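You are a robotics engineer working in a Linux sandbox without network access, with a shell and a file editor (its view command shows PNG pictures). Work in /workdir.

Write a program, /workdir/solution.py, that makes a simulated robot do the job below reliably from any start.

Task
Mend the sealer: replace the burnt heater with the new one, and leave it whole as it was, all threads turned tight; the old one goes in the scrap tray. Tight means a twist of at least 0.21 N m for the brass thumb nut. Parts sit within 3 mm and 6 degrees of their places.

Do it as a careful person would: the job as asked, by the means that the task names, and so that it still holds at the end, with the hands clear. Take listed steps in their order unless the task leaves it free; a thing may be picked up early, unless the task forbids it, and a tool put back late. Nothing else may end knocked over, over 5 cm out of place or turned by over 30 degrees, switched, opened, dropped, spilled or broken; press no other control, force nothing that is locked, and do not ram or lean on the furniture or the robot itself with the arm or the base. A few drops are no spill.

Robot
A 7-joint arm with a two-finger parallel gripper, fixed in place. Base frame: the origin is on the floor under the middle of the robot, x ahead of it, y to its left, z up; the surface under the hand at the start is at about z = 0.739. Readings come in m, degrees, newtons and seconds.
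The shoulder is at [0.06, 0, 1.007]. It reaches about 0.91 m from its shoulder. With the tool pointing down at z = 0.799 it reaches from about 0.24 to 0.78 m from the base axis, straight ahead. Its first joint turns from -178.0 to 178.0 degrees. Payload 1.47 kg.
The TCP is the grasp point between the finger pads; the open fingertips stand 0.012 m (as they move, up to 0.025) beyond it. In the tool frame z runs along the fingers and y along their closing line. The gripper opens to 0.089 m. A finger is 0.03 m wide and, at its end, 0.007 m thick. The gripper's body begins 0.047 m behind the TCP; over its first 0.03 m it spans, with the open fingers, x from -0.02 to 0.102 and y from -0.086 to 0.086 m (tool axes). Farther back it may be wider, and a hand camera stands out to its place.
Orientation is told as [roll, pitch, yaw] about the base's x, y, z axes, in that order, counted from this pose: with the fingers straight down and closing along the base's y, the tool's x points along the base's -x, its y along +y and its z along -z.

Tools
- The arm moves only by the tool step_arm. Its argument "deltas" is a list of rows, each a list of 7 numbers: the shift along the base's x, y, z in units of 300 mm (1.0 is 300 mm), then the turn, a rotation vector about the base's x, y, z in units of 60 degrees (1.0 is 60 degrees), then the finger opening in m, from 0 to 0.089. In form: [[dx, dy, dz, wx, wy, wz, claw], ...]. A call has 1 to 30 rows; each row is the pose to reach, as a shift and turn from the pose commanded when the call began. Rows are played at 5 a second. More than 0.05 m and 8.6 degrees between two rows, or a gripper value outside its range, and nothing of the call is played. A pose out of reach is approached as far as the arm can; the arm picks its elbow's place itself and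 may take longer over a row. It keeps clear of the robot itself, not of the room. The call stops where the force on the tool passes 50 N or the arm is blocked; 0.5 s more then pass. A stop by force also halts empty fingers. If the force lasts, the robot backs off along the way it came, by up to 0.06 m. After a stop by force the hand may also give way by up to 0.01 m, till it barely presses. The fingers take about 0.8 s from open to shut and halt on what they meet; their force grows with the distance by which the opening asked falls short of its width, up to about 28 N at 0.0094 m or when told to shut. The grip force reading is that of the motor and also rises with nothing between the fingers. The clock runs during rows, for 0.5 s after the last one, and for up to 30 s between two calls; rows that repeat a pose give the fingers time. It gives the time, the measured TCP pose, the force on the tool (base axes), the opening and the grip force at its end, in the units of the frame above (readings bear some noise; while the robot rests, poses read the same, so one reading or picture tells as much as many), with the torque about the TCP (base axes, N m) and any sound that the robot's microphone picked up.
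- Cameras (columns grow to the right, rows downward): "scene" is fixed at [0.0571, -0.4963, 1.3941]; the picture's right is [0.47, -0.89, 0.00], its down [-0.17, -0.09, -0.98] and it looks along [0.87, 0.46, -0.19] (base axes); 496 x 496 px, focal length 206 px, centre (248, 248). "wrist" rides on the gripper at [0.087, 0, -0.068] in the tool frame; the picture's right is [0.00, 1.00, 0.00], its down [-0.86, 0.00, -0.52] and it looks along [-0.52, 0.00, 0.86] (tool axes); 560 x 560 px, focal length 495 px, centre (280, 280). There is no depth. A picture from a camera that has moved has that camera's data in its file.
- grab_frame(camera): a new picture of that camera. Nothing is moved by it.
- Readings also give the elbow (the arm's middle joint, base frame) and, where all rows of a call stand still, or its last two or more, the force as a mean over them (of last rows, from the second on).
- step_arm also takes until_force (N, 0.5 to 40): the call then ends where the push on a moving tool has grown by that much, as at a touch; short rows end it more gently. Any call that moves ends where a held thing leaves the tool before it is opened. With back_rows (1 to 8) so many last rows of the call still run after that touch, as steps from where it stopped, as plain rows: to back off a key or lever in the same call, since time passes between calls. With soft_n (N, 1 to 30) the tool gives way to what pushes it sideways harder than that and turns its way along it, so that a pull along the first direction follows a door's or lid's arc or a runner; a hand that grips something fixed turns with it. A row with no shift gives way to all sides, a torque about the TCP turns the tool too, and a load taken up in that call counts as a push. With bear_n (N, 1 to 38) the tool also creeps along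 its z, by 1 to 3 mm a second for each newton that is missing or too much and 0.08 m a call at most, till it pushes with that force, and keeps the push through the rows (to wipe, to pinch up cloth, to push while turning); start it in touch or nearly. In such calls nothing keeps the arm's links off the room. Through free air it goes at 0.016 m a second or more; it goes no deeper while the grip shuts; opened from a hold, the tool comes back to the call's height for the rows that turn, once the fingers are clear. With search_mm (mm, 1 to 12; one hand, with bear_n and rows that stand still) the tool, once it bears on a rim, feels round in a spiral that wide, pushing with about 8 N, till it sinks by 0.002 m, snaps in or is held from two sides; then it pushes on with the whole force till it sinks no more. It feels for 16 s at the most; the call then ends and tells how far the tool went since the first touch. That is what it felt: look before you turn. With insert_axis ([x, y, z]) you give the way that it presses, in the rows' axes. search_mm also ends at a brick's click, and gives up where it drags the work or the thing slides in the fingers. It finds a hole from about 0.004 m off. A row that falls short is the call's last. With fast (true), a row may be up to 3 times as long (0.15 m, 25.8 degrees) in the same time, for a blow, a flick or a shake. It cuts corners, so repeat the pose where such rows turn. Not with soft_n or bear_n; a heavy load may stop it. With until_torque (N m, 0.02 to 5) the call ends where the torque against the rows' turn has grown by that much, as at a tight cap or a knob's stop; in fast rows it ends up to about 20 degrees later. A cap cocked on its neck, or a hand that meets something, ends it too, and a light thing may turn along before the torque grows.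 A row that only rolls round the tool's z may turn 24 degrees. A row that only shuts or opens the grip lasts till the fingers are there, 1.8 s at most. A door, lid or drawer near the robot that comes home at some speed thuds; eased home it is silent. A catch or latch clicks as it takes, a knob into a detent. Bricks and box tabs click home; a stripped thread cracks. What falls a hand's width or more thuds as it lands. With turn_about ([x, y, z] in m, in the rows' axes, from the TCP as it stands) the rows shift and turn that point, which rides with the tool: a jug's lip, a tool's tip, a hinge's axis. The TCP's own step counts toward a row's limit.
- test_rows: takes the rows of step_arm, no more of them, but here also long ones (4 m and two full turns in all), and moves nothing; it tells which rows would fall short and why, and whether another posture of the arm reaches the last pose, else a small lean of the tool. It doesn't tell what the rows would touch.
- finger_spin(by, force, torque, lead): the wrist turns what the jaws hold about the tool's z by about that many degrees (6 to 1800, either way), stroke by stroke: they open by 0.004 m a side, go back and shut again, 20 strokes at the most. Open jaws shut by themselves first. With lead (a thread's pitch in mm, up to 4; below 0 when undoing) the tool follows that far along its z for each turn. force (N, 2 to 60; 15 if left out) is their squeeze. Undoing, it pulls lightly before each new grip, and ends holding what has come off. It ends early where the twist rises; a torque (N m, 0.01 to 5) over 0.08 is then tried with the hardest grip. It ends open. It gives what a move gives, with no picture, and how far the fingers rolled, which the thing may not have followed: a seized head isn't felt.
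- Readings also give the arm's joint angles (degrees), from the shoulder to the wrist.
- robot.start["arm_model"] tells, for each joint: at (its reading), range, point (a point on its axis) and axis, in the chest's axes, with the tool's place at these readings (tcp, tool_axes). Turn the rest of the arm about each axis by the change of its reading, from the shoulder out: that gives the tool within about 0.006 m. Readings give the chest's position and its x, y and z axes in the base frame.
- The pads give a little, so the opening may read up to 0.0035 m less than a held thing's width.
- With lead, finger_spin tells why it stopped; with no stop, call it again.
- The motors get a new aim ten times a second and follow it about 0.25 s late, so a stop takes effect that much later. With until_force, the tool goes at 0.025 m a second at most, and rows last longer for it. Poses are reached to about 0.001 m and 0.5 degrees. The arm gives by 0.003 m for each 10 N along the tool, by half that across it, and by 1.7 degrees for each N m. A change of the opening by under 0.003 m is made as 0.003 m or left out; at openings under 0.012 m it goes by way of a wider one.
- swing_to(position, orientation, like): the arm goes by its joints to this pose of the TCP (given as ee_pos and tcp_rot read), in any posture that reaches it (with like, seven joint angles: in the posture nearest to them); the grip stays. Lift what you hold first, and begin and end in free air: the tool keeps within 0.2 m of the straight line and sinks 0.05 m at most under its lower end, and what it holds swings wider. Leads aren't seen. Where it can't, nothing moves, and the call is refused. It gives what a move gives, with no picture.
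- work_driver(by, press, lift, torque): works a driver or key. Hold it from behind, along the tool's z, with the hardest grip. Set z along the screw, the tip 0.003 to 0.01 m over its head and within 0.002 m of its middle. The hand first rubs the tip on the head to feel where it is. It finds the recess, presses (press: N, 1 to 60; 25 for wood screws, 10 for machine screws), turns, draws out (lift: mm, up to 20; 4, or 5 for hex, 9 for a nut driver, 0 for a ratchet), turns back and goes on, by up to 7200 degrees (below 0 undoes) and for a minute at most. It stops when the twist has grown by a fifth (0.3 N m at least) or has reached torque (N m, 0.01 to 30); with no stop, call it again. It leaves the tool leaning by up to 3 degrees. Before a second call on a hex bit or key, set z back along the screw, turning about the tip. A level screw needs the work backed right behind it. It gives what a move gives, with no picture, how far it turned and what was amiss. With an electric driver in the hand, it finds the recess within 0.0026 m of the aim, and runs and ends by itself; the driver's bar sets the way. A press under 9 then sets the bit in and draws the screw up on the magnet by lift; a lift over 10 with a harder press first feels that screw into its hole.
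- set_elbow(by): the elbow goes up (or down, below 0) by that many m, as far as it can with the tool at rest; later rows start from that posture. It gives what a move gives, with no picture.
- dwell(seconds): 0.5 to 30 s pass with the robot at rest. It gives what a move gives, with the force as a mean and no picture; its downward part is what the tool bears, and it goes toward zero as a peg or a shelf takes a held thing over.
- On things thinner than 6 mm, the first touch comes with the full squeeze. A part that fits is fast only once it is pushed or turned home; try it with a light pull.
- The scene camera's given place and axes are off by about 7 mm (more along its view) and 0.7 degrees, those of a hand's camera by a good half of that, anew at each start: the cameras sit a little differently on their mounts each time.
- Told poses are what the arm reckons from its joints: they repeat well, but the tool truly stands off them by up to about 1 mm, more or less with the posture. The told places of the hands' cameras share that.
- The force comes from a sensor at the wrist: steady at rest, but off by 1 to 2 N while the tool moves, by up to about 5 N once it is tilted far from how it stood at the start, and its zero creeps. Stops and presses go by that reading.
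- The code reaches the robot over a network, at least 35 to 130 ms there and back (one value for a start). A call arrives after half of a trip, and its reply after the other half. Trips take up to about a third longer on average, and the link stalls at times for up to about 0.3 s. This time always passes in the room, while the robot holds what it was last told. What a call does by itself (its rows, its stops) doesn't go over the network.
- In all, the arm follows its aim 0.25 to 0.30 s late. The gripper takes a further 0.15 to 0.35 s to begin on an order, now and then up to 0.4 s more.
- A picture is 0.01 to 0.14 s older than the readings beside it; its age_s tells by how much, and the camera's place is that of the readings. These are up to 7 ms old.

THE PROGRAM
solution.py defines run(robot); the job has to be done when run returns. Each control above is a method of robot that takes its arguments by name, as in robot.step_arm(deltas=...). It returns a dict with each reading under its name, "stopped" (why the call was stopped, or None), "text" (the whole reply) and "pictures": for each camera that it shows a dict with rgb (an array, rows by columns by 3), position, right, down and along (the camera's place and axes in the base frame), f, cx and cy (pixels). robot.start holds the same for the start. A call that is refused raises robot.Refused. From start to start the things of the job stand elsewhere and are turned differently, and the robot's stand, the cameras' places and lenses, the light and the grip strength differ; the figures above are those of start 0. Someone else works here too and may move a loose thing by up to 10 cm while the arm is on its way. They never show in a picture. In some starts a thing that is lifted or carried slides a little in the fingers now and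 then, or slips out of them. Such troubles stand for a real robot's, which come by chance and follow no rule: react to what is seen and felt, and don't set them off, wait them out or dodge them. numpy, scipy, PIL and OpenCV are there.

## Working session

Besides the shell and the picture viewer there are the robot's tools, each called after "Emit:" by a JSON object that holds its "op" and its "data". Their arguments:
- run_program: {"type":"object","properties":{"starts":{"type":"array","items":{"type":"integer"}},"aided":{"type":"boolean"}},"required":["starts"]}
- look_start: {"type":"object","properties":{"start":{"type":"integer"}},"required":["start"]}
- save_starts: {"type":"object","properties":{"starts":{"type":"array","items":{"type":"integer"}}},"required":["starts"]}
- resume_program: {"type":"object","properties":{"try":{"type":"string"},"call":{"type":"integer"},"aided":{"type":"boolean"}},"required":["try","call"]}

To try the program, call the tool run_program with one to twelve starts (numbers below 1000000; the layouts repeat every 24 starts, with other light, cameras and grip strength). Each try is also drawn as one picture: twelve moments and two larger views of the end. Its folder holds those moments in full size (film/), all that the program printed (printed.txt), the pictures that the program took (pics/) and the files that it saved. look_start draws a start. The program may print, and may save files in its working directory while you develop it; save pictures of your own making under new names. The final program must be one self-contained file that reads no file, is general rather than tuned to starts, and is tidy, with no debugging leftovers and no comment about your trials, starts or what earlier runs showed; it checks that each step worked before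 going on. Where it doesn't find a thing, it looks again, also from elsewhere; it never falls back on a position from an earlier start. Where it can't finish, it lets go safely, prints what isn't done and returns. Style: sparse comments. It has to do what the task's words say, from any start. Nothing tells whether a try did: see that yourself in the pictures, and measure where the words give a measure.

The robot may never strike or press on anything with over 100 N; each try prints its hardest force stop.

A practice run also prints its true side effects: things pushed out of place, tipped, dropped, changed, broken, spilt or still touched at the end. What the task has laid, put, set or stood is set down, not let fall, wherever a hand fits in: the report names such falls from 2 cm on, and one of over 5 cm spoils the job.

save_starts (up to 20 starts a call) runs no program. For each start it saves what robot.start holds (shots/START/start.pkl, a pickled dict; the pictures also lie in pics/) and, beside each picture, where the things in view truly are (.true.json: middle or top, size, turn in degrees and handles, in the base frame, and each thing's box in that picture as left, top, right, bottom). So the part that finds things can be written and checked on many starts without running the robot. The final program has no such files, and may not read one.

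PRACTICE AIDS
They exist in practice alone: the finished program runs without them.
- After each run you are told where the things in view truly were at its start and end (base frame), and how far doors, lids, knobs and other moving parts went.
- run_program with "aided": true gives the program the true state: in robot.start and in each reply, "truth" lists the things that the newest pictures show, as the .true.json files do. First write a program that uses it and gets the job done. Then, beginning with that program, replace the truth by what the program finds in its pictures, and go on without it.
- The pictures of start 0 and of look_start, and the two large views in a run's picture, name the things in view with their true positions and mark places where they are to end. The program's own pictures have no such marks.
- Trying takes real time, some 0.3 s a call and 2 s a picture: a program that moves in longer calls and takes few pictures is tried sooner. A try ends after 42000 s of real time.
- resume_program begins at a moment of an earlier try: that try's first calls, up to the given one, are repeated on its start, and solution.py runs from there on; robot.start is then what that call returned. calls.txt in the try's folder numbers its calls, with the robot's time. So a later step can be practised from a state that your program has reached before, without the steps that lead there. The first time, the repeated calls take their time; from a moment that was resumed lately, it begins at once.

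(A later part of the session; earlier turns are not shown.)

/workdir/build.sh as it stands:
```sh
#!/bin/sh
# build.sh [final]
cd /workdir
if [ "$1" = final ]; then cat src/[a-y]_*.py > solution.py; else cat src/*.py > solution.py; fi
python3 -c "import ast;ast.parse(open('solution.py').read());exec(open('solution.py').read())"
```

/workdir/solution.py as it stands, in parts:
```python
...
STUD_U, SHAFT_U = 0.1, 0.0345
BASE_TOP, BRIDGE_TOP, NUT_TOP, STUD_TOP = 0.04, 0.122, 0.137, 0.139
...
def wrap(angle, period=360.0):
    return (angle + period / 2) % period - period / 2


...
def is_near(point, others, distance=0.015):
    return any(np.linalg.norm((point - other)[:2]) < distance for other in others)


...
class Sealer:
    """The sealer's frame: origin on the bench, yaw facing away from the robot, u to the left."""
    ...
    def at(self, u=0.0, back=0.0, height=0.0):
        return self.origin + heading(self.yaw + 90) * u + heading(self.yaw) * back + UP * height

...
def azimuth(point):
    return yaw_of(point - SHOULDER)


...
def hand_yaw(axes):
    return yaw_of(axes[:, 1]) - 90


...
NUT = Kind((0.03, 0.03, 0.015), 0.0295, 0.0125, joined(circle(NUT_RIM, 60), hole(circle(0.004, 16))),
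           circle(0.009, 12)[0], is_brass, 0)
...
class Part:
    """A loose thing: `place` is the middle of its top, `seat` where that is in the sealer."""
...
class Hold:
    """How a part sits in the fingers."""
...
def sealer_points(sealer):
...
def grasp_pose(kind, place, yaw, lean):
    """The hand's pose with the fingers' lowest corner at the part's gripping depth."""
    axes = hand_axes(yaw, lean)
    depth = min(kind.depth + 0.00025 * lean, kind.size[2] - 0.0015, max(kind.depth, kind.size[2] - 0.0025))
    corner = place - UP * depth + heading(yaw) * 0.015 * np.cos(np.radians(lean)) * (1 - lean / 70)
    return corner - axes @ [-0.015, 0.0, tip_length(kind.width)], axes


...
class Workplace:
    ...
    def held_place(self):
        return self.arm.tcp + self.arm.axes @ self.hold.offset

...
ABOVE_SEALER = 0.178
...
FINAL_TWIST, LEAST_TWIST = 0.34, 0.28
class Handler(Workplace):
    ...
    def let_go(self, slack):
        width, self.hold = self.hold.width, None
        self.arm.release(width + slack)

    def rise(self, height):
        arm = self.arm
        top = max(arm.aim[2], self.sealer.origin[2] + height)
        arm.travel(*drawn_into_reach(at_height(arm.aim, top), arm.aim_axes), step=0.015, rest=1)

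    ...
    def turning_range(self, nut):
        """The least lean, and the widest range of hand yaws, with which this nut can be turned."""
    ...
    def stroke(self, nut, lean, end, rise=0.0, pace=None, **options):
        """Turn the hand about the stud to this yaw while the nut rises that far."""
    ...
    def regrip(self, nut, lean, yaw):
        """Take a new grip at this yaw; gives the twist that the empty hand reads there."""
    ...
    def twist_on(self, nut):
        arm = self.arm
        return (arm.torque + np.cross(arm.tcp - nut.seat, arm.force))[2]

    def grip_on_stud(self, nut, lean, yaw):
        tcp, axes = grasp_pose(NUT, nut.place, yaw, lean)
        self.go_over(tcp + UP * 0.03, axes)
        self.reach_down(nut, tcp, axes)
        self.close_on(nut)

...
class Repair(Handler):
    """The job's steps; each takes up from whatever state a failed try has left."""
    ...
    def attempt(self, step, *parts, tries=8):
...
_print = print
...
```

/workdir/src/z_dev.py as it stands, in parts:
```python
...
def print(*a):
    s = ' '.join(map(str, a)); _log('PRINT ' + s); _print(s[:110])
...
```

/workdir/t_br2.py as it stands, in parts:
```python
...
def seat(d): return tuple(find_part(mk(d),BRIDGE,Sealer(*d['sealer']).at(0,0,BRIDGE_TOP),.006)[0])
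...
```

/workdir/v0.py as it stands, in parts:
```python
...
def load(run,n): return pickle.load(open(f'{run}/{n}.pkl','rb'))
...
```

```bash
cd /workdir; grep -c SYNC runs/032*/log.txt; grep -B1 SYNC runs/032*/log.txt | cut -c1-170; for s in 144 146; do echo == $s; grep -B16 "PRINT Trying again: the bridge left" runs/032_start$s/log.txt | cut -c1-170; done
```

```text
runs/032_start143/log.txt:1
runs/032_start144/log.txt:2
runs/032_start146/log.txt:9
runs/032_start153/log.txt:1
runs/032_start143/log.txt-314 t563 fit.let_go._release.release.jaws p0.2,0.2,138.2 r0.1,0.0,122.4 F-0.4,0.4,-0.2 T0.01,0.07,0.00 g41.6 q4,35,20,86,-13,62,85  
runs/032_start143/log.txt:   RELEASE off [-0.2  0.5  5.1] rot [-0.   0.   0.2] SYNC
--
runs/032_start144/log.txt-298 t566 fit.let_go._release.release.jaws p34.3,-0.5,125.7 r0.2,0.0,103.1 F0.1,0.0,0.0 T-0.01,0.00,0.00 g45.6 q-7,36,2,84,-1,60,72  
runs/032_start144/log.txt:   RELEASE off [-0.5 -0.2  5.1] rot [-0.   0.1 -0.1] SYNC
--
runs/032_start144/log.txt-334 t641 fit.let_go._release.release.jaws p-0.0,0.8,138.6 r0.0,0.0,103.3 F0.0,-0.1,0.0 T0.00,-0.01,-0.01 g41.6 q-6,38,-4,79,3,63,66  
runs/032_start144/log.txt:   RELEASE off [0.8 0.2 5.2] rot [-0.1 -0.   0.1] SYNC
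--
runs/032_start146/log.txt-299 t586 fit.let_go._release.release.jaws p33.9,-0.3,125.6 r0.1,0.1,139.4 F0.3,0.1,-0.3 T-0.03,-0.03,0.00 g45.5 q59,47,-38,75,28,68,60  
runs/032_start146/log.txt:   RELEASE off [ 0.3 -0.6  5. ] rot [ 0. -0. -0.] SYNC
--
runs/032_start146/log.txt-336 t660 fit.let_go._release.release.jaws p-0.0,0.1,138.6 r0.1,0.1,139.4 F0.4,0.0,0.0 T-0.03,-0.05,0.00 g41.6 q55,48,-38,70,29,71,58  
runs/032_start146/log.txt:   RELEASE off [ 0.3 -0.2  5.1] rot [ 0.  -0.1 -0. ] SYNC
--
runs/032_start146/log.txt-354 t692 screw_on.screw_down.regrip.let_go._release.release.jaws p100.9,0.4,154.0 r0.0,-0.2,110.4 F0.3,-0.1,-0.5 T-0.01,-0.05,-0.01 g38.8 q68,43
runs/032_start146/log.txt:   RELEASE off [-0.5  0.9 -1.7] rot [ 0.2  0.1 -0.1] SYNC
--
runs/032_start146/log.txt-360 t702 screw_on.screw_down.regrip.let_go._release.release.jaws p100.7,0.5,156.7 r0.0,-0.2,110.2 F0.3,0.0,-0.3 T-0.01,-0.04,-0.01 g38.5 q68,43,
runs/032_start146/log.txt:   RELEASE off [-0.2  0.8  1.8] rot [ 0.2  0.1 -0.3] SYNC
--
runs/032_start146/log.txt-372 t724 screw_on.screw_down.regrip.let_go._release.release.jaws p101.7,0.9,153.2 r-0.1,0.1,110.6 F0.3,-0.4,-0.2 T0.04,-0.10,0.00 g38.8 q68,43,-
runs/032_start146/log.txt:   RELEASE off [-0.7  1.8 -0.2] rot [-0.1 -0.1  0.1] SYNC
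--
runs/032_start146/log.txt-378 t735 screw_on.screw_down.regrip.let_go._release.release.jaws p102.9,1.6,152.4 r-0.1,-0.4,110.7 F0.5,-0.2,-0.4 T-0.01,-0.10,-0.01 g38.8 q68,4
runs/032_start146/log.txt:   RELEASE off [-1.2  3.1 -0.2] rot [0.4 0.  0.2] SYNC
--
runs/032_start146/log.txt-384 t746 screw_on.screw_down.regrip.let_go._release.release.jaws p104.8,2.2,152.2 r-0.2,-0.4,111.6 F0.7,-0.3,-0.2 T-0.01,-0.11,0.00 g38.1 q67,42
runs/032_start146/log.txt:   RELEASE off [-2.2  4.8  0.3] rot [ 0.4 -0.   1.1] SYNC
--
runs/032_start146/log.txt-427 t827 screw_on.remove.unscrew.regrip.let_go._release.release.jaws p101.9,-0.6,157.7 r0.1,0.1,-29.4 F0.4,-0.2,-0.5 T0.00,-0.08,-0.02 g38.1 q34
runs/032_start146/log.txt:   RELEASE off [-1.8  0.8  1.3] rot [0.1 0.  0.1] SYNC
--
runs/032_start146/log.txt-434 t840 screw_on.remove.unscrew.regrip.let_go._release.release.jaws p103.1,-1.0,161.0 r-0.1,0.3,-28.8 F0.7,-0.4,-0.3 T0.00,-0.13,-0.01 g38.8 q3
runs/032_start146/log.txt:   RELEASE off [-3.   1.3 -3.4] rot [0.1 0.3 0.7] SYNC
--
runs/032_start153/log.txt-326 t626 fit.let_go._release.release.jaws p-0.0,0.3,137.6 r0.1,0.0,100.0 F-0.6,-0.3,0.0 T0.09,-0.04,0.02 g41.7 q-10,38,4,79,-3,63,75  
runs/032_start153/log.txt:   RELEASE off [0.3 0.1 4.9] rot [ 0.  -0.   0.3] SYNC
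== 144
   FIND 0.57 [-0.1  0.1  0. ] y0.0
296 t558 fit.slide_on.travel p33.6,-0.9,152.6 r0.1,0.0,103.1 F-0.0,0.1,-0.5 T0.00,0.01,-0.01 g32.0 q-7,34,2,83,-2,63,72  
297 t564 fit.slide_on p34.1,-0.3,125.8 r0.0,0.1,103.1 F1.0,-1.1,6.7 T-0.01,0.16,-0.01 g32.0 q-7,36,2,84,-1,60,72  
298 t566 fit.let_go._release.release.jaws p34.3,-0.5,125.7 r0.2,0.0,103.1 F0.1,0.0,0.0 T-0.01,0.00,0.00 g45.6 q-7,36,2,84,-1,60,72  
   RELEASE off [-0.5 -0.2  5.1] rot [-0.   0.1 -0.1] SYNC
299 t568 fit.check_seated.rise.travel p33.8,-0.6,173.0 r0.1,0.0,103.1 F0.0,0.0,-0.1 T0.01,0.00,-0.02 g45.6 q-7,33,2,81,-1,66,72  
300 t570 fit.check_seated.jaws p33.8,-0.6,173.2 r0.1,0.0,103.1 F0.0,0.0,-0.1 T0.01,-0.01,-0.01 g88.8 q-7,33,2,81,-1,66,72  
301 LOOK fit.check_seated collar
   FIND 0.66 [-0.1  0.5  0. ] y0.0
302 t573 fit.take.pick_up.go_over p19.5,-160.8,81.3 r-0.2,-0.1,103.1 F0.1,0.0,0.0 T-0.01,-0.01,-0.01 g88.8 q-12,15,-1,125,1,40,63  
303 LOOK fit.take.pick_up.sight bridge
   FIND 0.80 [ 0.4 -0.6  0. ] y103.2 | 0.24 [19.7 26.7 -0.1] y103.2
304 t575 fit.take.pick_up.reach_down.travel p19.4,-160.3,46.3 r-0.1,-0.2,103.1 F0.0,-0.1,-0.1 T0.01,-0.03,-0.01 g44.0 q-12,20,-1,126,1,35,62  
305 t577 fit.take.pick_up.reach_down p18.9,-159.7,23.8 r-0.1,-0.2,103.1 F0.1,-0.1,0.6 T0.02,0.00,0.00 g44.0 q-12,23,-1,126,1,32,62  stopped in row 7: the force on the too
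306 t578 back_off p18.9,-159.7,23.8 r-0.1,-0.2,103.1 F0.2,-0.1,0.3 T0.00,-0.01,-0.01 g44.0 q-12,23,-1,126,1,32,62  
307 t581 back_off p18.9,-159.8,177.5 r-0.2,-0.1,103.1 F0.0,0.0,-0.3 T-0.02,0.00,-0.01 g44.0 q-11,6,-2,119,1,55,63  
PRINT Trying again: the bridge left no room for the fingers
== 146
297 t578 fit.slide_on.travel p34.0,-0.7,152.1 r0.1,0.1,139.4 F0.5,-0.0,-0.7 T-0.04,-0.08,0.01 g31.8 q60,45,-39,73,28,71,61  
298 t584 fit.slide_on p34.0,-0.2,125.7 r0.0,0.1,139.4 F1.2,-0.3,6.4 T-0.14,0.06,0.00 g31.8 q59,47,-38,75,29,68,60  
299 t586 fit.let_go._release.release.jaws p33.9,-0.3,125.6 r0.1,0.1,139.4 F0.3,0.1,-0.3 T-0.03,-0.03,0.00 g45.5 q59,47,-38,75,28,68,60  
   RELEASE off [ 0.3 -0.6  5. ] rot [ 0. -0. -0.] SYNC
300 t587 fit.check_seated.rise.travel p34.0,-0.7,173.1 r0.1,0.1,139.4 F0.4,0.0,-0.6 T-0.03,-0.06,0.00 g45.5 q59,44,-38,71,26,74,62  
301 t589 fit.check_seated.jaws p34.1,-0.7,172.8 r0.1,0.1,139.4 F0.3,-0.1,-0.5 T0.00,-0.05,0.00 g88.9 q59,44,-38,71,26,74,62  
302 LOOK fit.check_seated collar
   FIND 0.67 [0.4 0.2 0. ] y0.0
303 t592 fit.take.pick_up.go_over p20.2,-160.9,80.6 r0.2,0.1,139.4 F0.6,0.1,-0.4 T-0.05,-0.08,0.00 g88.9 q70,23,-43,120,22,44,53  
304 LOOK fit.take.pick_up.sight bridge
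   FIND 0.75 [-0.6 -0.3 -0. ] y139.5 | 0.31 [49.1 -0.4  0.1] y139.5
305 t594 fit.take.pick_up.reach_down.travel p21.0,-160.0,46.4 r0.0,0.0,139.5 F0.4,-0.1,-0.3 T-0.01,-0.07,0.00 g43.7 q68,28,-40,121,28,41,50  
306 t596 fit.take.pick_up.reach_down p20.8,-160.2,23.5 r0.0,0.0,139.5 F0.3,0.1,0.2 T-0.02,-0.03,0.00 g43.7 q66,31,-38,121,31,38,48  stopped in row 7: the force on the too
307 t597 back_off p21.6,-160.4,23.7 r0.0,0.0,139.5 F0.1,-0.1,-0.1 T0.02,-0.04,-0.01 g43.7 q66,31,-38,121,30,38,48  
308 t600 back_off p21.2,-160.7,178.2 r-0.1,0.1,139.5 F0.6,0.0,-0.7 T-0.04,-0.07,-0.01 g43.7 q74,12,-48,115,11,57,61  
309 t601 back_off.raise_elbow p21.0,-160.7,178.3 r0.0,0.0,139.5 F0.4,0.0,-0.6 T-0.03,-0.04,-0.01 g43.7 q74,12,-48,115,11,57,61  
PRINT Trying again: the bridge left no room for the fingers
```

```bash
cd /workdir && grep -B22 -A12 "passed its limit" runs/032_start153/log.txt | cut -c1-190; echo; grep -B14 -A3 "hand met something" runs/032_start146/log.txt | cut -c1-190
```

```text
382 t731 screw_on.screw_down.regrip.stroke p100.2,-0.8,150.0 r0.2,0.1,-68.2 F-0.6,-0.6,0.0 T0.11,-0.09,0.01 g38.7 q-19,35,27,86,-17,63,-100  
383 t733 screw_on.screw_down.regrip.close_on.jaws p100.2,-0.0,150.4 r0.3,0.0,-68.1 F-0.4,2.2,0.3 T0.09,-0.08,0.03 g29.1 q-19,35,27,86,-17,63,-100  
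384 t739 screw_on.screw_down.stroke p100.2,-0.0,149.9 r0.1,0.3,150.4 F-0.6,3.0,0.2 T0.10,-0.08,0.04 g29.1 q1,32,1,87,-1,61,32  
385 t743 screw_on.screw_down.stroke p100.1,0.0,149.5 r0.1,0.3,71.9 F-0.5,3.7,-0.1 T0.10,-0.07,0.04 g29.1 q10,33,-10,86,6,62,106  
386 t745 screw_on.screw_down.regrip.let_go._release.release.jaws p100.1,-0.1,149.4 r0.1,0.3,71.8 F-0.5,-0.7,0.0 T0.09,-0.11,0.02 g38.1 q10,33,-10,86,6,62,107  
   RELEASE off [-0.1  0.1 -0.7] rot [-0.3  0.2  0. ]
387 t747 screw_on.screw_down.regrip.stroke p99.5,-0.9,149.2 r0.2,0.3,-141.5 F-0.5,-0.3,0.1 T0.09,-0.04,0.02 g38.1 q-10,32,14,87,-9,61,-32  
388 t749 screw_on.screw_down.regrip.stroke p100.2,-0.8,149.6 r0.3,0.2,-67.8 F-0.2,-0.6,-0.1 T0.07,-0.09,0.02 g38.1 q-19,35,27,86,-17,63,-101  
389 t750 screw_on.screw_down.regrip.close_on.jaws p100.1,0.0,149.6 r0.4,0.2,-68.0 F-0.3,2.1,0.1 T0.09,-0.10,0.02 g29.7 q-19,35,27,86,-17,63,-100  
390 t757 screw_on.screw_down.stroke p100.0,-0.3,149.0 r0.0,0.5,150.3 F-0.4,3.2,-0.1 T0.07,-0.08,0.05 g29.7 q1,32,1,87,-1,61,32  
391 t761 screw_on.screw_down.stroke p100.1,-0.1,148.7 r-0.1,0.4,71.9 F-0.0,3.7,0.0 T0.09,-0.08,0.05 g29.7 q10,33,-10,86,6,62,106  
392 t763 screw_on.screw_down.regrip.let_go._release.release.jaws p100.1,-0.1,148.7 r0.0,0.4,71.9 F-0.4,-0.5,0.3 T0.08,-0.08,0.02 g38.4 q10,33,-10,86,6,62,106  
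   RELEASE off [-0.1  0.1 -0.7] rot [-0.4  0.1  0.1]
393 t765 screw_on.screw_down.regrip.stroke p100.1,-0.8,148.1 r0.2,0.4,-141.5 F-0.3,-0.5,-0.1 T0.08,-0.06,0.02 g38.4 q-9,32,14,87,-8,61,-32  
394 t766 screw_on.screw_down.regrip.stroke p100.3,-0.5,148.2 r0.2,0.0,-68.1 F-0.6,-0.6,-0.4 T0.11,-0.08,0.01 g38.4 q-18,35,27,86,-17,63,-100  
395 t768 screw_on.screw_down.regrip.close_on.jaws p100.2,-0.2,149.5 r0.2,0.0,-68.2 F-0.4,1.1,0.3 T0.10,-0.09,0.01 g30.0 q-18,35,26,86,-16,63,-100  
396 t775 screw_on.screw_down.stroke p99.9,0.0,149.1 r-0.1,0.4,150.0 F0.0,3.4,0.1 T0.10,-0.05,0.05 g30.0 q1,32,1,87,-1,61,32  
397 t777 screw_on.screw_down.stroke p99.5,0.0,148.9 r-0.2,0.2,111.2 F-0.3,0.5,0.3 T0.09,-0.13,-0.18 g30.0 q4,32,-4,87,2,61,69  stopped in row 10: the torque grew by the amount asked; the co
398 t778 screw_on.screw_down.tighten.regrip.let_go._release.release.jaws p99.5,-0.1,148.8 r-0.2,0.2,111.8 F-0.3,-0.2,0.0 T0.05,-0.05,0.02 g38.7 q4,32,-3,87,2,61,69  
   RELEASE off [-0.1  0.  -0.1] rot [ 0.  -0.   0.6]
399 t780 screw_on.screw_down.tighten.regrip.stroke p100.1,-0.2,149.7 r0.0,0.0,-157.6 F-0.4,-0.4,0.2 T0.07,-0.05,0.01 g38.7 q-7,33,12,86,-7,62,-16  
400 t782 screw_on.screw_down.tighten.regrip.close_on.jaws p100.1,-0.1,149.6 r0.0,0.0,-157.7 F-0.8,-0.1,0.1 T0.11,0.01,0.00 g30.0 q-7,33,12,86,-7,62,-16  
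401 t783 screw_on.screw_down.tighten.stroke p100.8,2.9,147.9 r1.0,0.5,-159.8 F3.0,-6.6,6.6 T0.32,0.18,-0.08 g29.7 q-6,33,11,86,-8,61,-14  stopped in row 2: the force on the tool passed its l
402 t784 screw_on.screw_down.regrip.let_go._release.release.jaws p100.8,2.8,147.9 r0.9,0.5,-159.8 F-0.5,-0.4,0.1 T0.10,-0.05,0.02 g39.3 q-6,33,11,87,-8,61,-14  
   RELEASE off [-0.1  0.   0. ] rot [0.1 0.  0. ]
403 t786 screw_on.screw_down.regrip.stroke p96.5,0.1,144.6 r0.1,-0.1,-67.9 F-0.2,-0.8,-0.1 T0.06,-0.13,0.01 g39.3 q-19,35,27,86,-17,62,-101  
404 t788 screw_on.screw_down.regrip.close_on.jaws p95.8,0.8,147.4 r0.3,-0.2,-68.1 F-0.4,0.3,2.9 T0.13,-0.25,-0.02 g29.7 q-19,35,27,86,-17,63,-100  
405 t789 screw_on.screw_down.stroke p95.4,0.3,147.0 r0.3,-0.3,-75.0 F0.6,-0.4,0.5 T0.12,-0.02,-0.37 g28.8 q-18,35,25,86,-16,62,-94  stopped in row 4: the torque grew by the amount asked; the
406 t790 screw_on.screw_down.tighten.regrip.let_go._release.release.jaws p95.4,0.3,146.9 r0.3,-0.3,-74.4 F-0.4,-0.3,-0.1 T0.07,-0.03,0.01 g39.3 q-18,35,26,86,-16,62,-94  
   RELEASE off [ 0.   0.  -0.1] rot [ 0.  -0.   0.6]
407 t792 screw_on.screw_down.tighten.regrip.stroke p100.4,0.3,149.8 r-0.1,0.1,-157.6 F-0.5,-0.8,0.0 T0.09,-0.11,0.02 g39.3 q-6,32,11,86,-6,62,-17  
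408 t793 screw_on.screw_down.tighten.regrip.close_on.jaws p100.3,0.2,150.1 r-0.1,0.1,-157.6 F-0.9,-0.3,-0.1 T-0.08,-0.17,0.03 g29.7 q-6,32,11,86,-6,62,-17  
409 t794 screw_on.screw_down.tighten.stroke p100.2,0.4,150.1 r0.0,0.2,-159.1 F-1.1,0.1,0.3 T0.11,-0.08,0.18 g29.7 q-6,32,10,86,-6,62,-15  
410 t796 screw_on.screw_down.tighten.stroke p100.2,0.2,150.0 r-0.1,0.1,-161.3 F-0.3,-0.4,0.3 T0.07,-0.07,0.09 g29.1 q-6,32,10,86,-6,62,-13  
411 t797 screw_on.screw_down.tighten.stroke p100.2,0.3,150.0 r-0.1,0.1,-163.3 F-0.6,-0.2,0.4 T0.18,0.04,0.19 g29.1 q-6,32,10,86,-6,62,-12  

377 t733 screw_on.screw_down.stroke p102.8,1.5,152.3 r-0.1,-0.4,111.0 F6.2,9.4,-0.3 T0.26,-0.14,0.04 g29.7 q68,42,-40,78,28,69,95  
378 t735 screw_on.screw_down.regrip.let_go._release.release.jaws p102.9,1.6,152.4 r-0.1,-0.4,110.7 F0.5,-0.2,-0.4 T-0.01,-0.10,-0.01 g38.8 q68,43,-40,78,28,69,95  
   RELEASE off [-1.2  3.1 -0.2] rot [0.4 0.  0.2] SYNC
379 t737 screw_on.screw_down.regrip.stroke p93.9,-4.5,152.8 r0.1,0.8,-109.3 F1.0,-0.2,-0.4 T0.04,-0.06,0.00 g38.8 q50,35,-14,81,10,64,-36  
380 t739 screw_on.screw_down.regrip.stroke p94.0,-3.9,152.3 r0.4,0.5,-29.3 F1.1,2.6,-1.0 T0.04,-0.09,-0.01 g39.2 q40,35,-0,80,1,64,-111  
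381 t740 screw_on.screw_down.regrip.close_on.jaws p95.0,0.8,153.0 r1.1,0.4,-29.2 F1.4,16.7,-0.4 T-0.06,-0.11,-0.08 g29.0 q40,35,-0,80,1,64,-111  
382 t743 screw_on.screw_down.stroke p103.7,-3.5,152.4 r-0.2,-0.1,-175.3 F12.5,-1.4,0.9 T0.11,-0.01,0.07 g29.0 q59,38,-26,80,18,66,26  
383 t744 screw_on.screw_down.stroke p104.6,2.1,152.1 r-0.2,-0.3,111.5 F10.4,14.1,-0.4 T0.45,-0.17,0.07 g29.0 q67,42,-39,78,27,69,94  
384 t746 screw_on.screw_down.regrip.let_go._release.release.jaws p104.8,2.2,152.2 r-0.2,-0.4,111.6 F0.7,-0.3,-0.2 T-0.01,-0.11,0.00 g38.1 q67,42,-39,78,27,69,94  
   RELEASE off [-2.2  4.8  0.3] rot [ 0.4 -0.   1.1] SYNC
385 t748 screw_on.screw_down.regrip.stroke p92.9,-5.6,152.7 r0.2,1.4,-109.4 F5.1,-0.2,0.8 T0.03,0.03,0.00 g38.8 q50,35,-14,83,10,62,-36  
386 t750 screw_on.screw_down.regrip.stroke p88.3,-3.7,152.4 r0.8,0.9,-30.7 F0.1,9.2,-3.9 T0.07,-0.19,-0.14 g39.5 q39,35,-0,80,2,64,-111  
387 t751 back_off p88.3,-3.5,152.4 r0.8,0.9,-30.5 F0.1,8.4,-3.6 T0.05,-0.19,-0.13 g39.5 q39,35,-0,80,1,64,-111  
388 t752 back_off p87.4,-6.4,177.7 r0.4,1.0,-30.7 F1.0,0.4,-1.3 T-0.12,-0.08,0.01 g38.1 q39,34,-0,78,1,68,-111  
PRINT Trying again: the hand met something at the left thumb nut
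389 t757 screw_on.remove.unscrew.grip_on_stud.go_over p96.1,-4.3,185.4 r-0.2,0.6,-179.1 F0.5,-0.2,-0.4 T-0.02,-0.09,-0.01 g38.1 q59,36,-26,78,16,70,30  
390 t760 screw_on.remove.unscrew.grip_on_stud.go_over p99.7,-3.2,181.3 r-0.3,0.3,110.5 F0.2,-0.2,-0.4 T0.02,-0.06,0.00 g38.1 q66,39,-37,77,23,71,97  
391 t761 screw_on.remove.unscrew.grip_on_stud.reach_down.travel p99.8,-3.3,176.5 r-0.3,0.3,110.5 F0.6,-0.0,-0.3 T-0.05,-0.08,0.00 g45.1 q66,39,-36,77,23,71,97  
```

```bash
cd /workdir; cp src_draft5/* src/ && cat harness/resume.py; grep -n "^32[0-9] \|^33[0-9] \|^34[0-2] " runs/032_start153/log.txt | cut -c1-200; sed -n '/^411 /,/^430 /p' runs/032_start153/log.txt | cut -c1-160
```

```text
# ---- harness: rebuild the job's state from a run's saved looks ----
import glob as _glob
def _restore(robot, folder, n):
    job = Repair(robot); arm = job.arm
    d = pickle.load(open(f'{folder}/{n:04d}.pkl', 'rb'))
    arm.mount[:] = d['mount']
    S = Sealer(*d['sealer'])
    ds = [pickle.load(open(f, 'rb')) for f in sorted(_glob.glob(f'{folder}/0*.pkl'))[:7]]
    views = [View(e['pic'], e['pos'], e['rot'], e['gap'], arm.mount) for e in ds]
    job.sweep = lambda *a: views
    def measured():
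        job.sealer.origin[:] = S.origin; job.sealer.yaw = S.yaw
    job.measure_sealer = measured; job.burnt_side = lambda f: 1
    job.prepare(); del job.sweep
    for p in job.parts:
        p.place, p.yaw, p.fitted = d['parts'][p.name]; p.lost = p.name == d['part']
    arm.claw = arm.gap
    return job, [p for p in job.parts if p.lost][0]
def _run(robot):
    job, part = _restore(robot, FOLDER, LOOK)
    def get(part):
        job.take_stock(part); job.take(part, {0: 0.0}); job.lay_aside()
    job.attempt(get, part)
    _print('recovered')
504:320 t611 fit.take.pick_up.travel p0.6,-180.4,56.5 r0.1,0.0,100.1 F-0.6,-0.3,-1.3 T0.08,-0.05,0.01 g27.9 q-14,16,1,129,-1,35,67  
505:321 t615 fit.slide_on.go_over p0.3,-0.2,178.3 r0.0,0.0,100.0 F-0.1,-0.7,-1.3 T0.03,-0.13,0.02 g27.9 q-11,36,5,76,-3,68,75  
506:322 LOOK fit.slide_on.check_hold.has_slid bridge
508:323 t616 fit.slide_on.travel p0.3,-0.3,168.5 r0.1,0.0,100.0 F-0.5,-0.4,-1.2 T0.09,-0.06,0.03 g27.9 q-10,36,5,77,-3,67,75  
509:324 t623 fit.slide_on p-0.0,0.5,137.7 r0.0,0.0,100.0 F0.5,-2.7,5.4 T0.08,0.05,0.01 g27.9 q-10,38,4,79,-3,63,75  
510:325 t624 fit.slide_on p-0.1,0.5,137.7 r-0.1,0.0,99.9 F0.6,-2.1,6.8 T0.11,0.04,0.00 g27.9 q-10,38,4,80,-3,63,75  
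511:326 t626 fit.let_go._release.release.jaws p-0.0,0.3,137.6 r0.1,0.0,100.0 F-0.6,-0.3,0.0 T0.09,-0.04,0.02 g41.7 q-10,38,4,79,-3,63,75  
513:327 t627 fit.check_seated.rise.travel p0.1,-0.2,172.4 r0.1,0.0,100.0 F-0.2,-0.4,-0.1 T0.04,-0.08,0.02 g41.7 q-10,36,4,77,-3,68,74  
514:328 t629 fit.check_seated.jaws p0.1,-0.2,172.3 r0.1,0.0,100.0 F-0.2,-0.4,0.1 T0.05,-0.07,0.02 g88.8 q-10,36,4,76,-3,68,74  
515:329 LOOK fit.check_seated bridge
517:330 t634 screw_on.take.pick_up.go_over p132.9,-100.0,180.7 r0.1,0.0,-111.4 F-0.4,-0.7,-0.1 T0.06,-0.10,0.02 g88.8 q-23,12,28,112,-7,57,-60  
518:331 t637 screw_on.take.pick_up.go_over p160.6,-121.3,81.7 r0.0,0.0,-80.6 F-0.3,-0.4,0.0 T0.07,-0.06,0.02 g88.8 q-24,19,32,123,-15,42,-82  
519:332 LOOK screw_on.take.pick_up.sight left thumb nut
522:333 t639 screw_on.take.pick_up.reach_down.travel p160.8,-120.5,46.9 r-0.1,0.1,-80.6 F-0.3,-0.4,0.0 T0.06,-0.05,0.02 g45.3 q-22,23,30,124,-19,37,-79  
523:334 t641 screw_on.take.pick_up.reach_down p160.5,-120.3,23.7 r0.0,0.0,-80.6 F-0.2,-0.6,3.9 T0.08,-0.02,0.01 g45.3 q-21,26,28,124,-21,34,-78  
524:335 t642 screw_on.take.pick_up.close_on.jaws p160.2,-119.5,25.5 r0.0,0.0,-80.6 F0.0,-1.8,7.7 T0.08,0.05,0.02 g30.0 q-21,26,28,124,-21,35,-78  
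525:336 LOOK screw_on.take.pick_up.sight left thumb nut
528:337 t644 screw_on.take.pick_up.travel p159.9,-121.1,51.4 r0.0,0.0,-80.6 F-0.4,-0.3,-0.6 T0.07,-0.05,0.02 g30.0 q-23,23,30,124,-18,38,-80  
529:338 t647 screw_on.slide_on.go_over p100.0,-0.7,173.0 r-0.1,-0.2,-68.4 F-0.5,-0.7,-0.6 T0.09,-0.10,0.02 g30.0 q-21,34,30,84,-18,67,-99  
530:339 LOOK screw_on.slide_on.check_hold.has_slid left thumb nut
532:340 t648 screw_on.slide_on.travel p100.1,-0.4,163.3 r-0.1,-0.2,-68.5 F-0.5,-0.6,-0.5 T0.09,-0.08,0.02 g30.0 q-21,35,30,85,-18,66,-99  
533:341 t652 screw_on.slide_on p100.3,0.2,155.1 r-0.1,-0.2,-68.4 F-0.2,-0.3,0.4 T0.07,-0.06,0.02 g30.0 q-20,35,30,85,-19,64,-99  stopped in row 14: the force on the tool changed by as much as
534:342 t654 screw_on.screw_down.stroke p100.3,-0.0,154.6 r-0.1,0.3,151.9 F-0.8,3.9,-1.8 T0.06,-0.07,0.05 g30.0 q-2,32,4,86,-3,62,32  
411 t797 screw_on.screw_down.tighten.stroke p100.2,0.3,150.0 r-0.1,0.1,-163.3 F-0.6,-0.2,0.4 T0.18,0.04,0.19 g29.1 q-6,32,10,86,-6,62,-12  
412 t798 screw_on.screw_down.tighten.stroke p100.2,0.3,149.9 r-0.1,0.1,-164.8 F-0.9,-0.2,0.2 T0.06,-0.07,0.32 g28.8 q-5,32,9,86,-6,62,-10  
413 t799 screw_on.screw_down.tighten.stroke p100.2,0.5,149.8 r0.0,0.1,-166.8 F-1.0,-0.3,0.1 T0.05,-0.09,0.43 g29.1 q-5,32,9,86,-5,62,-8  
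414 t800 screw_on.screw_down.tighten.stroke p100.2,0.6,149.7 r0.0,0.1,-168.8 F-0.9,-0.2,0.0 T0.03,-0.06,0.49 g29.1 q-5,32,9,86,-5,62,-6  
415 t801 screw_on.let_go._release.release.jaws p100.2,0.6,149.8 r0.0,0.1,-169.3 F-0.5,-0.5,-0.4 T0.09,-0.07,0.02 g43.2 q-5,32,8,86,-5,62,-6  
   RELEASE off [0.5 0.3 0.5] rot [ 0.  -0.1  0.9]
416 t802 screw_on.check_seated.rise.travel p99.9,0.0,178.1 r0.0,0.1,-169.3 F-0.8,-0.5,0.1 T0.14,-0.06,0.02 g43.2 q-5,31,9,84,-5,66,-6  
417 t804 screw_on.check_seated.jaws p99.8,-0.0,178.1 r0.0,0.1,-169.3 F-0.6,-0.6,0.0 T0.10,-0.07,0.01 g88.8 q-5,31,9,84,-5,66,-6  
418 LOOK screw_on.check_seated left thumb nut
   FIND 0.64 [0.3 0.2 0. ] y0.0
419 t809 screw_on.take.pick_up.go_over p-159.9,-120.0,86.8 r0.0,0.0,-79.4 F-0.6,-0.5,0.1 T0.09,-0.06,0.02 g88.8 q-37,34,14,95,-10,52,-120  
420 LOOK screw_on.take.pick_up.sight right thumb nut
   FIND 0.83 [-0.3  0.7  0. ] y0.0
   FIND 0.31 [0.  0.1 0. ] y0.0
421 t811 screw_on.take.pick_up.reach_down.travel p-160.3,-118.6,52.2 r-0.1,0.0,-79.4 F-0.5,-0.6,0.3 T0.10,-0.08,0.01 g45.6 q-37,38,14,95,-11,48,-119  
422 t813 screw_on.take.pick_up.reach_down p-160.7,-118.9,27.2 r-0.1,0.1,-79.4 F-0.5,-0.5,0.3 T0.08,-0.06,0.02 g45.6 q-36,40,13,95,-12,46,-119  
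423 t815 screw_on.take.pick_up.close_on.jaws p-160.7,-119.0,27.3 r-0.1,0.0,-79.4 F-0.5,-0.7,0.0 T0.07,-0.07,0.02 g28.8 q-36,40,13,95,-12,46,-119  
424 LOOK screw_on.take.pick_up.sight right thumb nut
   FIND 0.72 [ 0.1  0.5 -0. ] y0.0
   FIND 0.31 [ 0. -0.  0.] y0.0
425 t816 screw_on.take.pick_up.travel p-159.5,-119.3,57.3 r-0.1,0.1,-79.4 F-0.4,-0.6,-0.6 T0.07,-0.06,0.01 g28.8 q-37,37,14,95,-11,49,-119  
426 t819 screw_on.slide_on.go_over p-100.6,0.2,180.4 r-0.1,0.1,-84.5 F-0.5,-0.5,-0.3 T0.08,-0.05,0.01 g28.8 q-24,46,15,59,-11,76,-106  
427 LOOK screw_on.slide_on.check_hold.has_slid right thumb nut
   FIND 0.72 [ 0.2 -0.1  0. ] y0.0
428 t821 screw_on.slide_on.travel p-100.6,0.1,170.4 r-0.2,0.1,-84.5 F-0.5,-0.7,-0.5 T0.08,-0.10,0.02 g28.8 q-24,47,15,60,-11,75,-106  
429 t824 screw_on.slide_on p-100.6,-0.1,156.9 r-0.1,0.1,-84.5 F0.6,-2.6,5.4 T0.13,0.06,0.02 g28.8 q-24,47,15,62,-11,73,-106  
430 t827 screw_on.screw_down.stroke p-99.6,-0.4,156.3 r0.0,-0.1,128.6 F0.8,-3.1,0.3 T0.14,-0.06,0.04 g28.8 q-9,46,-11,62,8,72,32  
```

```bash
cd /workdir && cat > harness/kick.py <<'E'

# ---- harness: study the jolt from a resumed moment ----
def _setup(robot):
    job = Repair(robot); arm = job.arm
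    d = pickle.load(open(f'{FOLDER}/{LOOK:04d}.pkl', 'rb'))
    arm.mount[:] = d['mount']; job.sealer = S = Sealer(*d['sealer']); job.fixtures = [sealer_points(S)]
    nut = Part('left thumb nut', NUT, S.at(STUD_U, 0, NUT_TOP), S.yaw - 90, S.at(height=STUD_TOP)[2]); job.parts = [nut]
    arm.claw = 0.0 if arm.gap < 0.032 else arm.gap
    middle = azimuth(nut.seat) + 180; y = middle + wrap(hand_yaw(arm.axes) - middle)
    arm.aim, arm.aim_axes = grasp_pose(NUT, nut.seat, y, 0)
    job.hold = Hold(nut, arm)
    def truth():
        ts = robot.grab_frame(camera='wrist')['truth']
        return [(t['name'][-3:], t['centre'], t['yaw'], t['tilt']) for t in ts if t['name'] in ('brass thumb nut', 'bearing bridge')]
    return job, arm, nut, y, truth
E
./build.sh; cat harness/kick.py >> solution.py; cat >> solution.py <<'E'
FOLDER='/workdir/runs/032_start153'; LOOK=339
def _run(robot):
    job, arm, nut, y, truth = _setup(robot)
    for k in range(1, 8):
        s = job.stroke(nut, 0, y - 2 * k, pace=3)
        _print(k, np.round(arm.tcp - nut.seat, 4), round(job.twist_on(nut), 2), s)
        if s: _print(robot.last['text']); break
    _print(truth())
E
```

```text
(no output)
```

Emit:
{"op": "resume_program", "data": {"try": "032_start153", "call": 400, "aided": true}}

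```text
start 153: the program ran to its end; ended at 783 s after 2 calls; force stops 1, the hardest at 226 N; side effects: fin nut0 is still touched; picture: runs/033_start153/film.png
truly, at the start (base frame, m): insulating washer middle [0.685, -0.046, 0.781], turned -80.0 degrees; heater middle [0.623, 0.145, 0.747], turned -49.0 degrees; heater middle [0.697, -0.114, 0.797], turned -80.0 degrees; knurled fin wheel middle [0.685, -0.046, 0.822], turned -80.0 degrees; knurled fin wheel middle [0.697, -0.114, 0.822], turned -80.0 degrees; bearing bridge middle [0.691, -0.08, 0.853], turned -80.0 degrees; brass thumb nut middle [0.674, 0.019, 0.866], turned -80.0 degrees; brass thumb nut middle [0.708, -0.178, 0.866], turned -80.0 degrees; burnt heater middle [0.685, -0.046, 0.797], turned -80.0 degrees; scrap tray top [0.818, 0.307, 0.74], turned -80.0 degrees
truly, at the end (base frame, m): insulating washer middle [0.685, -0.046, 0.781], turned -80.0 degrees; insulating washer middle [0.697, -0.114, 0.781], turned -80.0 degrees; heater middle [0.685, -0.046, 0.797], turned -19.0 degrees; heater middle [0.697, -0.114, 0.797], turned -80.0 degrees; knurled fin wheel middle [0.685, -0.046, 0.822], turned -81.0 degrees; knurled fin wheel middle [0.697, -0.114, 0.822], turned -80.0 degrees; bronze wheel collar middle [0.686, -0.046, 0.841], turned -71.0 degrees; bearing bridge middle [0.691, -0.08, 0.853], turned -81.0 degrees; brass thumb nut middle [0.674, 0.019, 0.866], turned -120.0 degrees; brass thumb nut middle [0.6, -0.258, 0.744], turned -35.0 degrees; burnt heater middle [0.817, 0.308, 0.751], turned 10.0 degrees; scrap tray top [0.818, 0.307, 0.74], turned -80.0 degrees; leaflet middle [0.998, -0.018, 0.869], turned -101.0 degrees; scrap tray middle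 [0.818, 0.307, 0.751], turned -80.0 degrees
1 [0.0028 0.0014 0.0108] -0.07 stopped in row 2: the force on the tool passed its limit at 226 N (the readings are from after the stop); the commanded pose is now the measured one
time_s: 782.9
ee_pos: [0.6769, 0.0204, 0.8839]
tcp_rot: [1.0, 0.5, -159.8]
wrist_force: [-7.0, 1.8, 6.6]
torque: [0.32, 0.18, -0.08]
finger_gap: 0.0297
grip_force: 27.4
joint angles: [-6.4, 32.8, 11.1, 86.4, -7.7, 60.8, -13.5]
elbow: [0.2621, -0.0131, 1.225]
joints allow a turn about the tool's z of: [210.0, -180.0]
chest position: [-0.0004, 0.0003, 1.007]
chest axes: [[1.0, 0.0, 0.0005], [0.0, 1.0, -0.0002], [-0.0005, 0.0002, 1.0]]
stops so far: 1, the hardest at 226 N
stopped in row 2: the force on the tool passed its limit at 226 N (the readings are from after the stop); the commanded pose is now the measured one
[('dge', [0.691, -0.08, 0.853], -81.0, 0), ('nut', [0.674, 0.019, 0.866], -120.0, 0), ('nut', [0.6, -0.258, 0.744], -35.0, 0)]
```

```bash
cd /workdir && cat > mk.sh <<'E'
#!/bin/sh
# mk.sh < body
cd /workdir; ./build.sh; cat harness/kick.py >> solution.py; cat >> solution.py
E
chmod +x mk.sh; ./mk.sh <<'E'
FOLDER='/workdir/runs/032_start153'; LOOK=339
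def _run(robot):
    job, arm, nut, y, truth = _setup(robot)
    _print(truth()[1][2])
    out = []
    for rep in range(12):
        for k in (1, 2, 1, 0, -1, -2, -3, -4, -5, -4, -3, -2, -1, 0):
            z = arm.tcp.copy(); s = job.stroke(nut, 0, y - 2 * k, pace=3)
            if rep == 0: out.append(round(float(job.twist_on(nut)), 2))
            if s or np.linalg.norm(arm.tcp - z) > 0.001: _print(rep, k, np.round(arm.tcp - z, 4), s and s[15:70]); break
        if s: break
    _print(out, truth()[1][2])
E
```

```text
(no output)
```

Emit:
{"op": "resume_program", "data": {"try": "032_start153", "call": 400, "aided": true}}

```text
start 153: the program ran to its end; ended at 783 s after 3 calls; force stops 1, the hardest at 236 N; side effects: fin nut0 is still touched; picture: runs/034_start153/film.png
truly, at the start (base frame, m): insulating washer middle [0.685, -0.046, 0.781], turned -80.0 degrees; heater middle [0.623, 0.145, 0.747], turned -49.0 degrees; heater middle [0.697, -0.114, 0.797], turned -80.0 degrees; knurled fin wheel middle [0.685, -0.046, 0.822], turned -80.0 degrees; knurled fin wheel middle [0.697, -0.114, 0.822], turned -80.0 degrees; bearing bridge middle [0.691, -0.08, 0.853], turned -80.0 degrees; brass thumb nut middle [0.674, 0.019, 0.866], turned -80.0 degrees; brass thumb nut middle [0.708, -0.178, 0.866], turned -80.0 degrees; burnt heater middle [0.685, -0.046, 0.797], turned -80.0 degrees; scrap tray top [0.818, 0.307, 0.74], turned -80.0 degrees
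truly, at the end (base frame, m): insulating washer middle [0.685, -0.046, 0.781], turned -80.0 degrees; insulating washer middle [0.697, -0.114, 0.781], turned -80.0 degrees; heater middle [0.685, -0.046, 0.797], turned -19.0 degrees; heater middle [0.697, -0.114, 0.797], turned -80.0 degrees; knurled fin wheel middle [0.685, -0.046, 0.822], turned -81.0 degrees; knurled fin wheel middle [0.697, -0.114, 0.822], turned -80.0 degrees; bronze wheel collar middle [0.686, -0.046, 0.841], turned -71.0 degrees; bearing bridge middle [0.691, -0.08, 0.853], turned -80.0 degrees; brass thumb nut middle [0.674, 0.019, 0.866], turned -122.0 degrees; brass thumb nut middle [0.6, -0.258, 0.744], turned -35.0 degrees; burnt heater middle [0.817, 0.308, 0.751], turned 10.0 degrees; scrap tray top [0.818, 0.307, 0.74], turned -80.0 degrees; leaflet middle [0.998, -0.018, 0.869], turned -101.0 degrees; scrap tray middle [0.818, 0.307, 0.751], turned -80.0 degrees
-41.0
0 1 [ 0.0012  0.0009 -0.0014] 2: the force on the tool passed its limit at 236 N (the
[-0.15] -122.0
```

```bash
cd /workdir && cat > t13.py <<'E'
import glob,pickle,json,sys,numpy as np
for d in sorted(glob.glob(f'runs/{sys.argv[1]}')):
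    y0=None
    for f in sorted(glob.glob(d+'/*.pkl'))[:12]:
        t=pickle.load(open(f,'rb'))['truth'] or []
        r=[x for x in t if x['name']=='brass thumb nut']
        if r: y0=r[0]['yaw']; break
    C=[json.loads(l) for l in open(d+'/cycles.txt')]
    print(d[5:],y0,' '.join(f"{c['v']}{(c['yaw']-y0+180)%360-180:.0f}" for c in C if c.get('yaw'))[:130])
E
python3 t13.py '027*'; python3 t13.py '029*'; python3 t13.py '030*'
```

```text
027_start118 -122.0 
027_start124 -86.0 
027_start131 -42.0 
027_start132 -95.0 
027_start136 -104.0 
027_start137 -93.0 
027_start138 -54.0 
027_start141 -52.0 
029_start118 -122.0 A37 B39 A37 B40 A37 B40 A36 B36 A-6 B-4 A-1 B1 A4 B6 A9 B11 A13 B16 A18 B20 A23 B24
029_start124 -86.0 A-28 B-26 A-24 B-21 A-19 B-17 A-14 B-12 A-9 B-6 A-4 B-1 A1 B3 A6 B9 A10 B12 A14 B17 A19 B21
029_start132 -95.0 A34 B30 A25 B26 A28 B31 A28 B32 A25 B27 A28 B23 A24 B26 A33 B35 A31 B34 A33 B35 A32 B35
029_start136 -104.0 A36 B-39 A-37 B-35 A-33 B-30 A-28 B-26 A-24 B-22 A-20 B-17 A-15 B-12 A-10 B-7 A-4 B-2 A1 B3 A6 B8
029_start137 -93.0 A38 B41 A39 B40 A38 B38 A38 B40 A37 B39 A38 B-7 A-5 B-3 A0 B3 A6 B8 A11 B13 A15 B18
029_start138 -54.0 A39 B38 A39 B37 A38 B41 A39 B40 A39 B38 A39 B37 A39 B38 A37 B40 A38 B40 A37 B39 A37 B39
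029_start140 -50.0 A32 B30 A32 B32 A30 B31 A31 B33 A31 B31 A31 B33 A30 B22 A23 B25 A31 B30 A32 B30 A31 B31
029_start142 -122.0 A38 B39 A37 B36 A37 B37 A37 B39 A36 B39 A37 B38 A37 B36 A-4 B-1 A1 B3 A6 B8 A10 B13
030_start118 -122.0 A31 A29 A29 A30 A31 A30 A29 A30 A-2 A1 A3 A5
030_start120 -77.0 A28 A28 A28 A28 A27 A27 A27 A28 A27 A27 A27 A28
030_start121 -131.0 A18 A21 A20 A22 A22 A22 A20 A19 A21 A21 A21 A22
030_start124 -86.0 A25 A26 A26 A25 A26 A25 A26 A26 A27 A26 A27 A26
030_start132 -95.0 A27 A28 A26 A28 A26 A28 A27 A27 A27 A27 A27 A26
030_start134 -55.0 A27 A26 A28 A27 A28 A27 A27 A27 A26 A26 A27 A26
030_start136 -104.0 A28 A28 A28 A28 A29 A29 A26 A28 A28 A29 A29 A28
030_start137 -93.0 A36 A31 A31 A1 A3 A6 A7 A9 A10 A12 A14 A15
030_start138 -54.0 A30 A32 A32 A32 A30 A32 A31 A31 A29 A31 A32 A30
030_start140 -50.0 A27 A27 A27 A28 A28 A26 A26 A27 A28 A27 A27 A28
030_start141 -52.0 A31 A31 A-21 A-19 A-16 A-13 A-11 A-8 A-6 A-3 A-1 A1
030_start142 -122.0 A13 A14 A15 A16 A15 A15 A15 A14 A16 A15 A14 A15
```

```bash
cd /workdir; cat > harness/seat.py <<'E'

# ---- harness: where does the nut get tight, with and without the bridge ----
def _run(robot):
    job = Repair(robot); arm = job.arm
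    job.attempt(job.prepare, tries=3)
    nut = job.nuts[0]; lean, low, high = job.turning_range(nut); mid = (low + high) / 2
    steps = job.steps(); out = open('seat.txt', 'w')
    def say(*a): out.write(' '.join(map(str, a)) + '\n'); out.flush()
    def truth():
        ts = [t for t in robot.grab_frame(camera='wrist')['truth'] if t['name'] == 'brass thumb nut' and is_near(np.array(t['centre']), [nut.seat])]
        return ts and (ts[0]['yaw'], ts[0]['centre'][2], ts[0]['foot_top_z'], ts[0]['tilt'])
    def tighten(nut, lean, start):
        idle = job.regrip(nut, lean, start); say('  snug', truth()); tw = []
        for yaw in start - np.arange(2, 41, 2):
            s = job.stroke(nut, lean, yaw, pace=3); tw.append(round(float(job.twist_on(nut) - idle), 2))
            if s: say('  STOP', s); break
            if sum(tw[-3:]) / 3 > FINAL_TWIST: break
        say('  tight', truth(), tw); return True
    job.tighten = tighten
    sd = job.screw_down
    def screw_down(*a):
        say('  engaged', truth(), 'hand z', round((arm.tcp[2] - nut.seat[2]) * 1000, 1), 'held', round((job.held_place()[2] - nut.seat[2]) * 1000, 2)); sd(*a)
    job.screw_down = screw_down
    say('untouched', lean, high - low); job.grip_on_stud(nut, lean, mid - 30); say('  start', truth())
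    job.stroke(nut, lean, mid - 10, pace=4); job.stroke(nut, lean, mid + 30); say('  loose', truth())
    job.stroke(nut, lean, mid - 70, pace=5, until_torque=0.15); tighten(nut, lean, mid + 20); job.let_go(0.014); job.rise(ABOVE_SEALER)
    def do(i):
        try: job.attempt(*steps[i][1:], tries=3)
        except Failure as e: say('  FAIL', e)
    do(0); say('nut only'); do(10)
    do(0); do(1); do(2); say('no bridge'); do(10)
    do(0); do(9); say('bridge re-put'); do(10)
E
./build.sh; cat harness/seat.py >> solution.py
```

```text
(no output)
```

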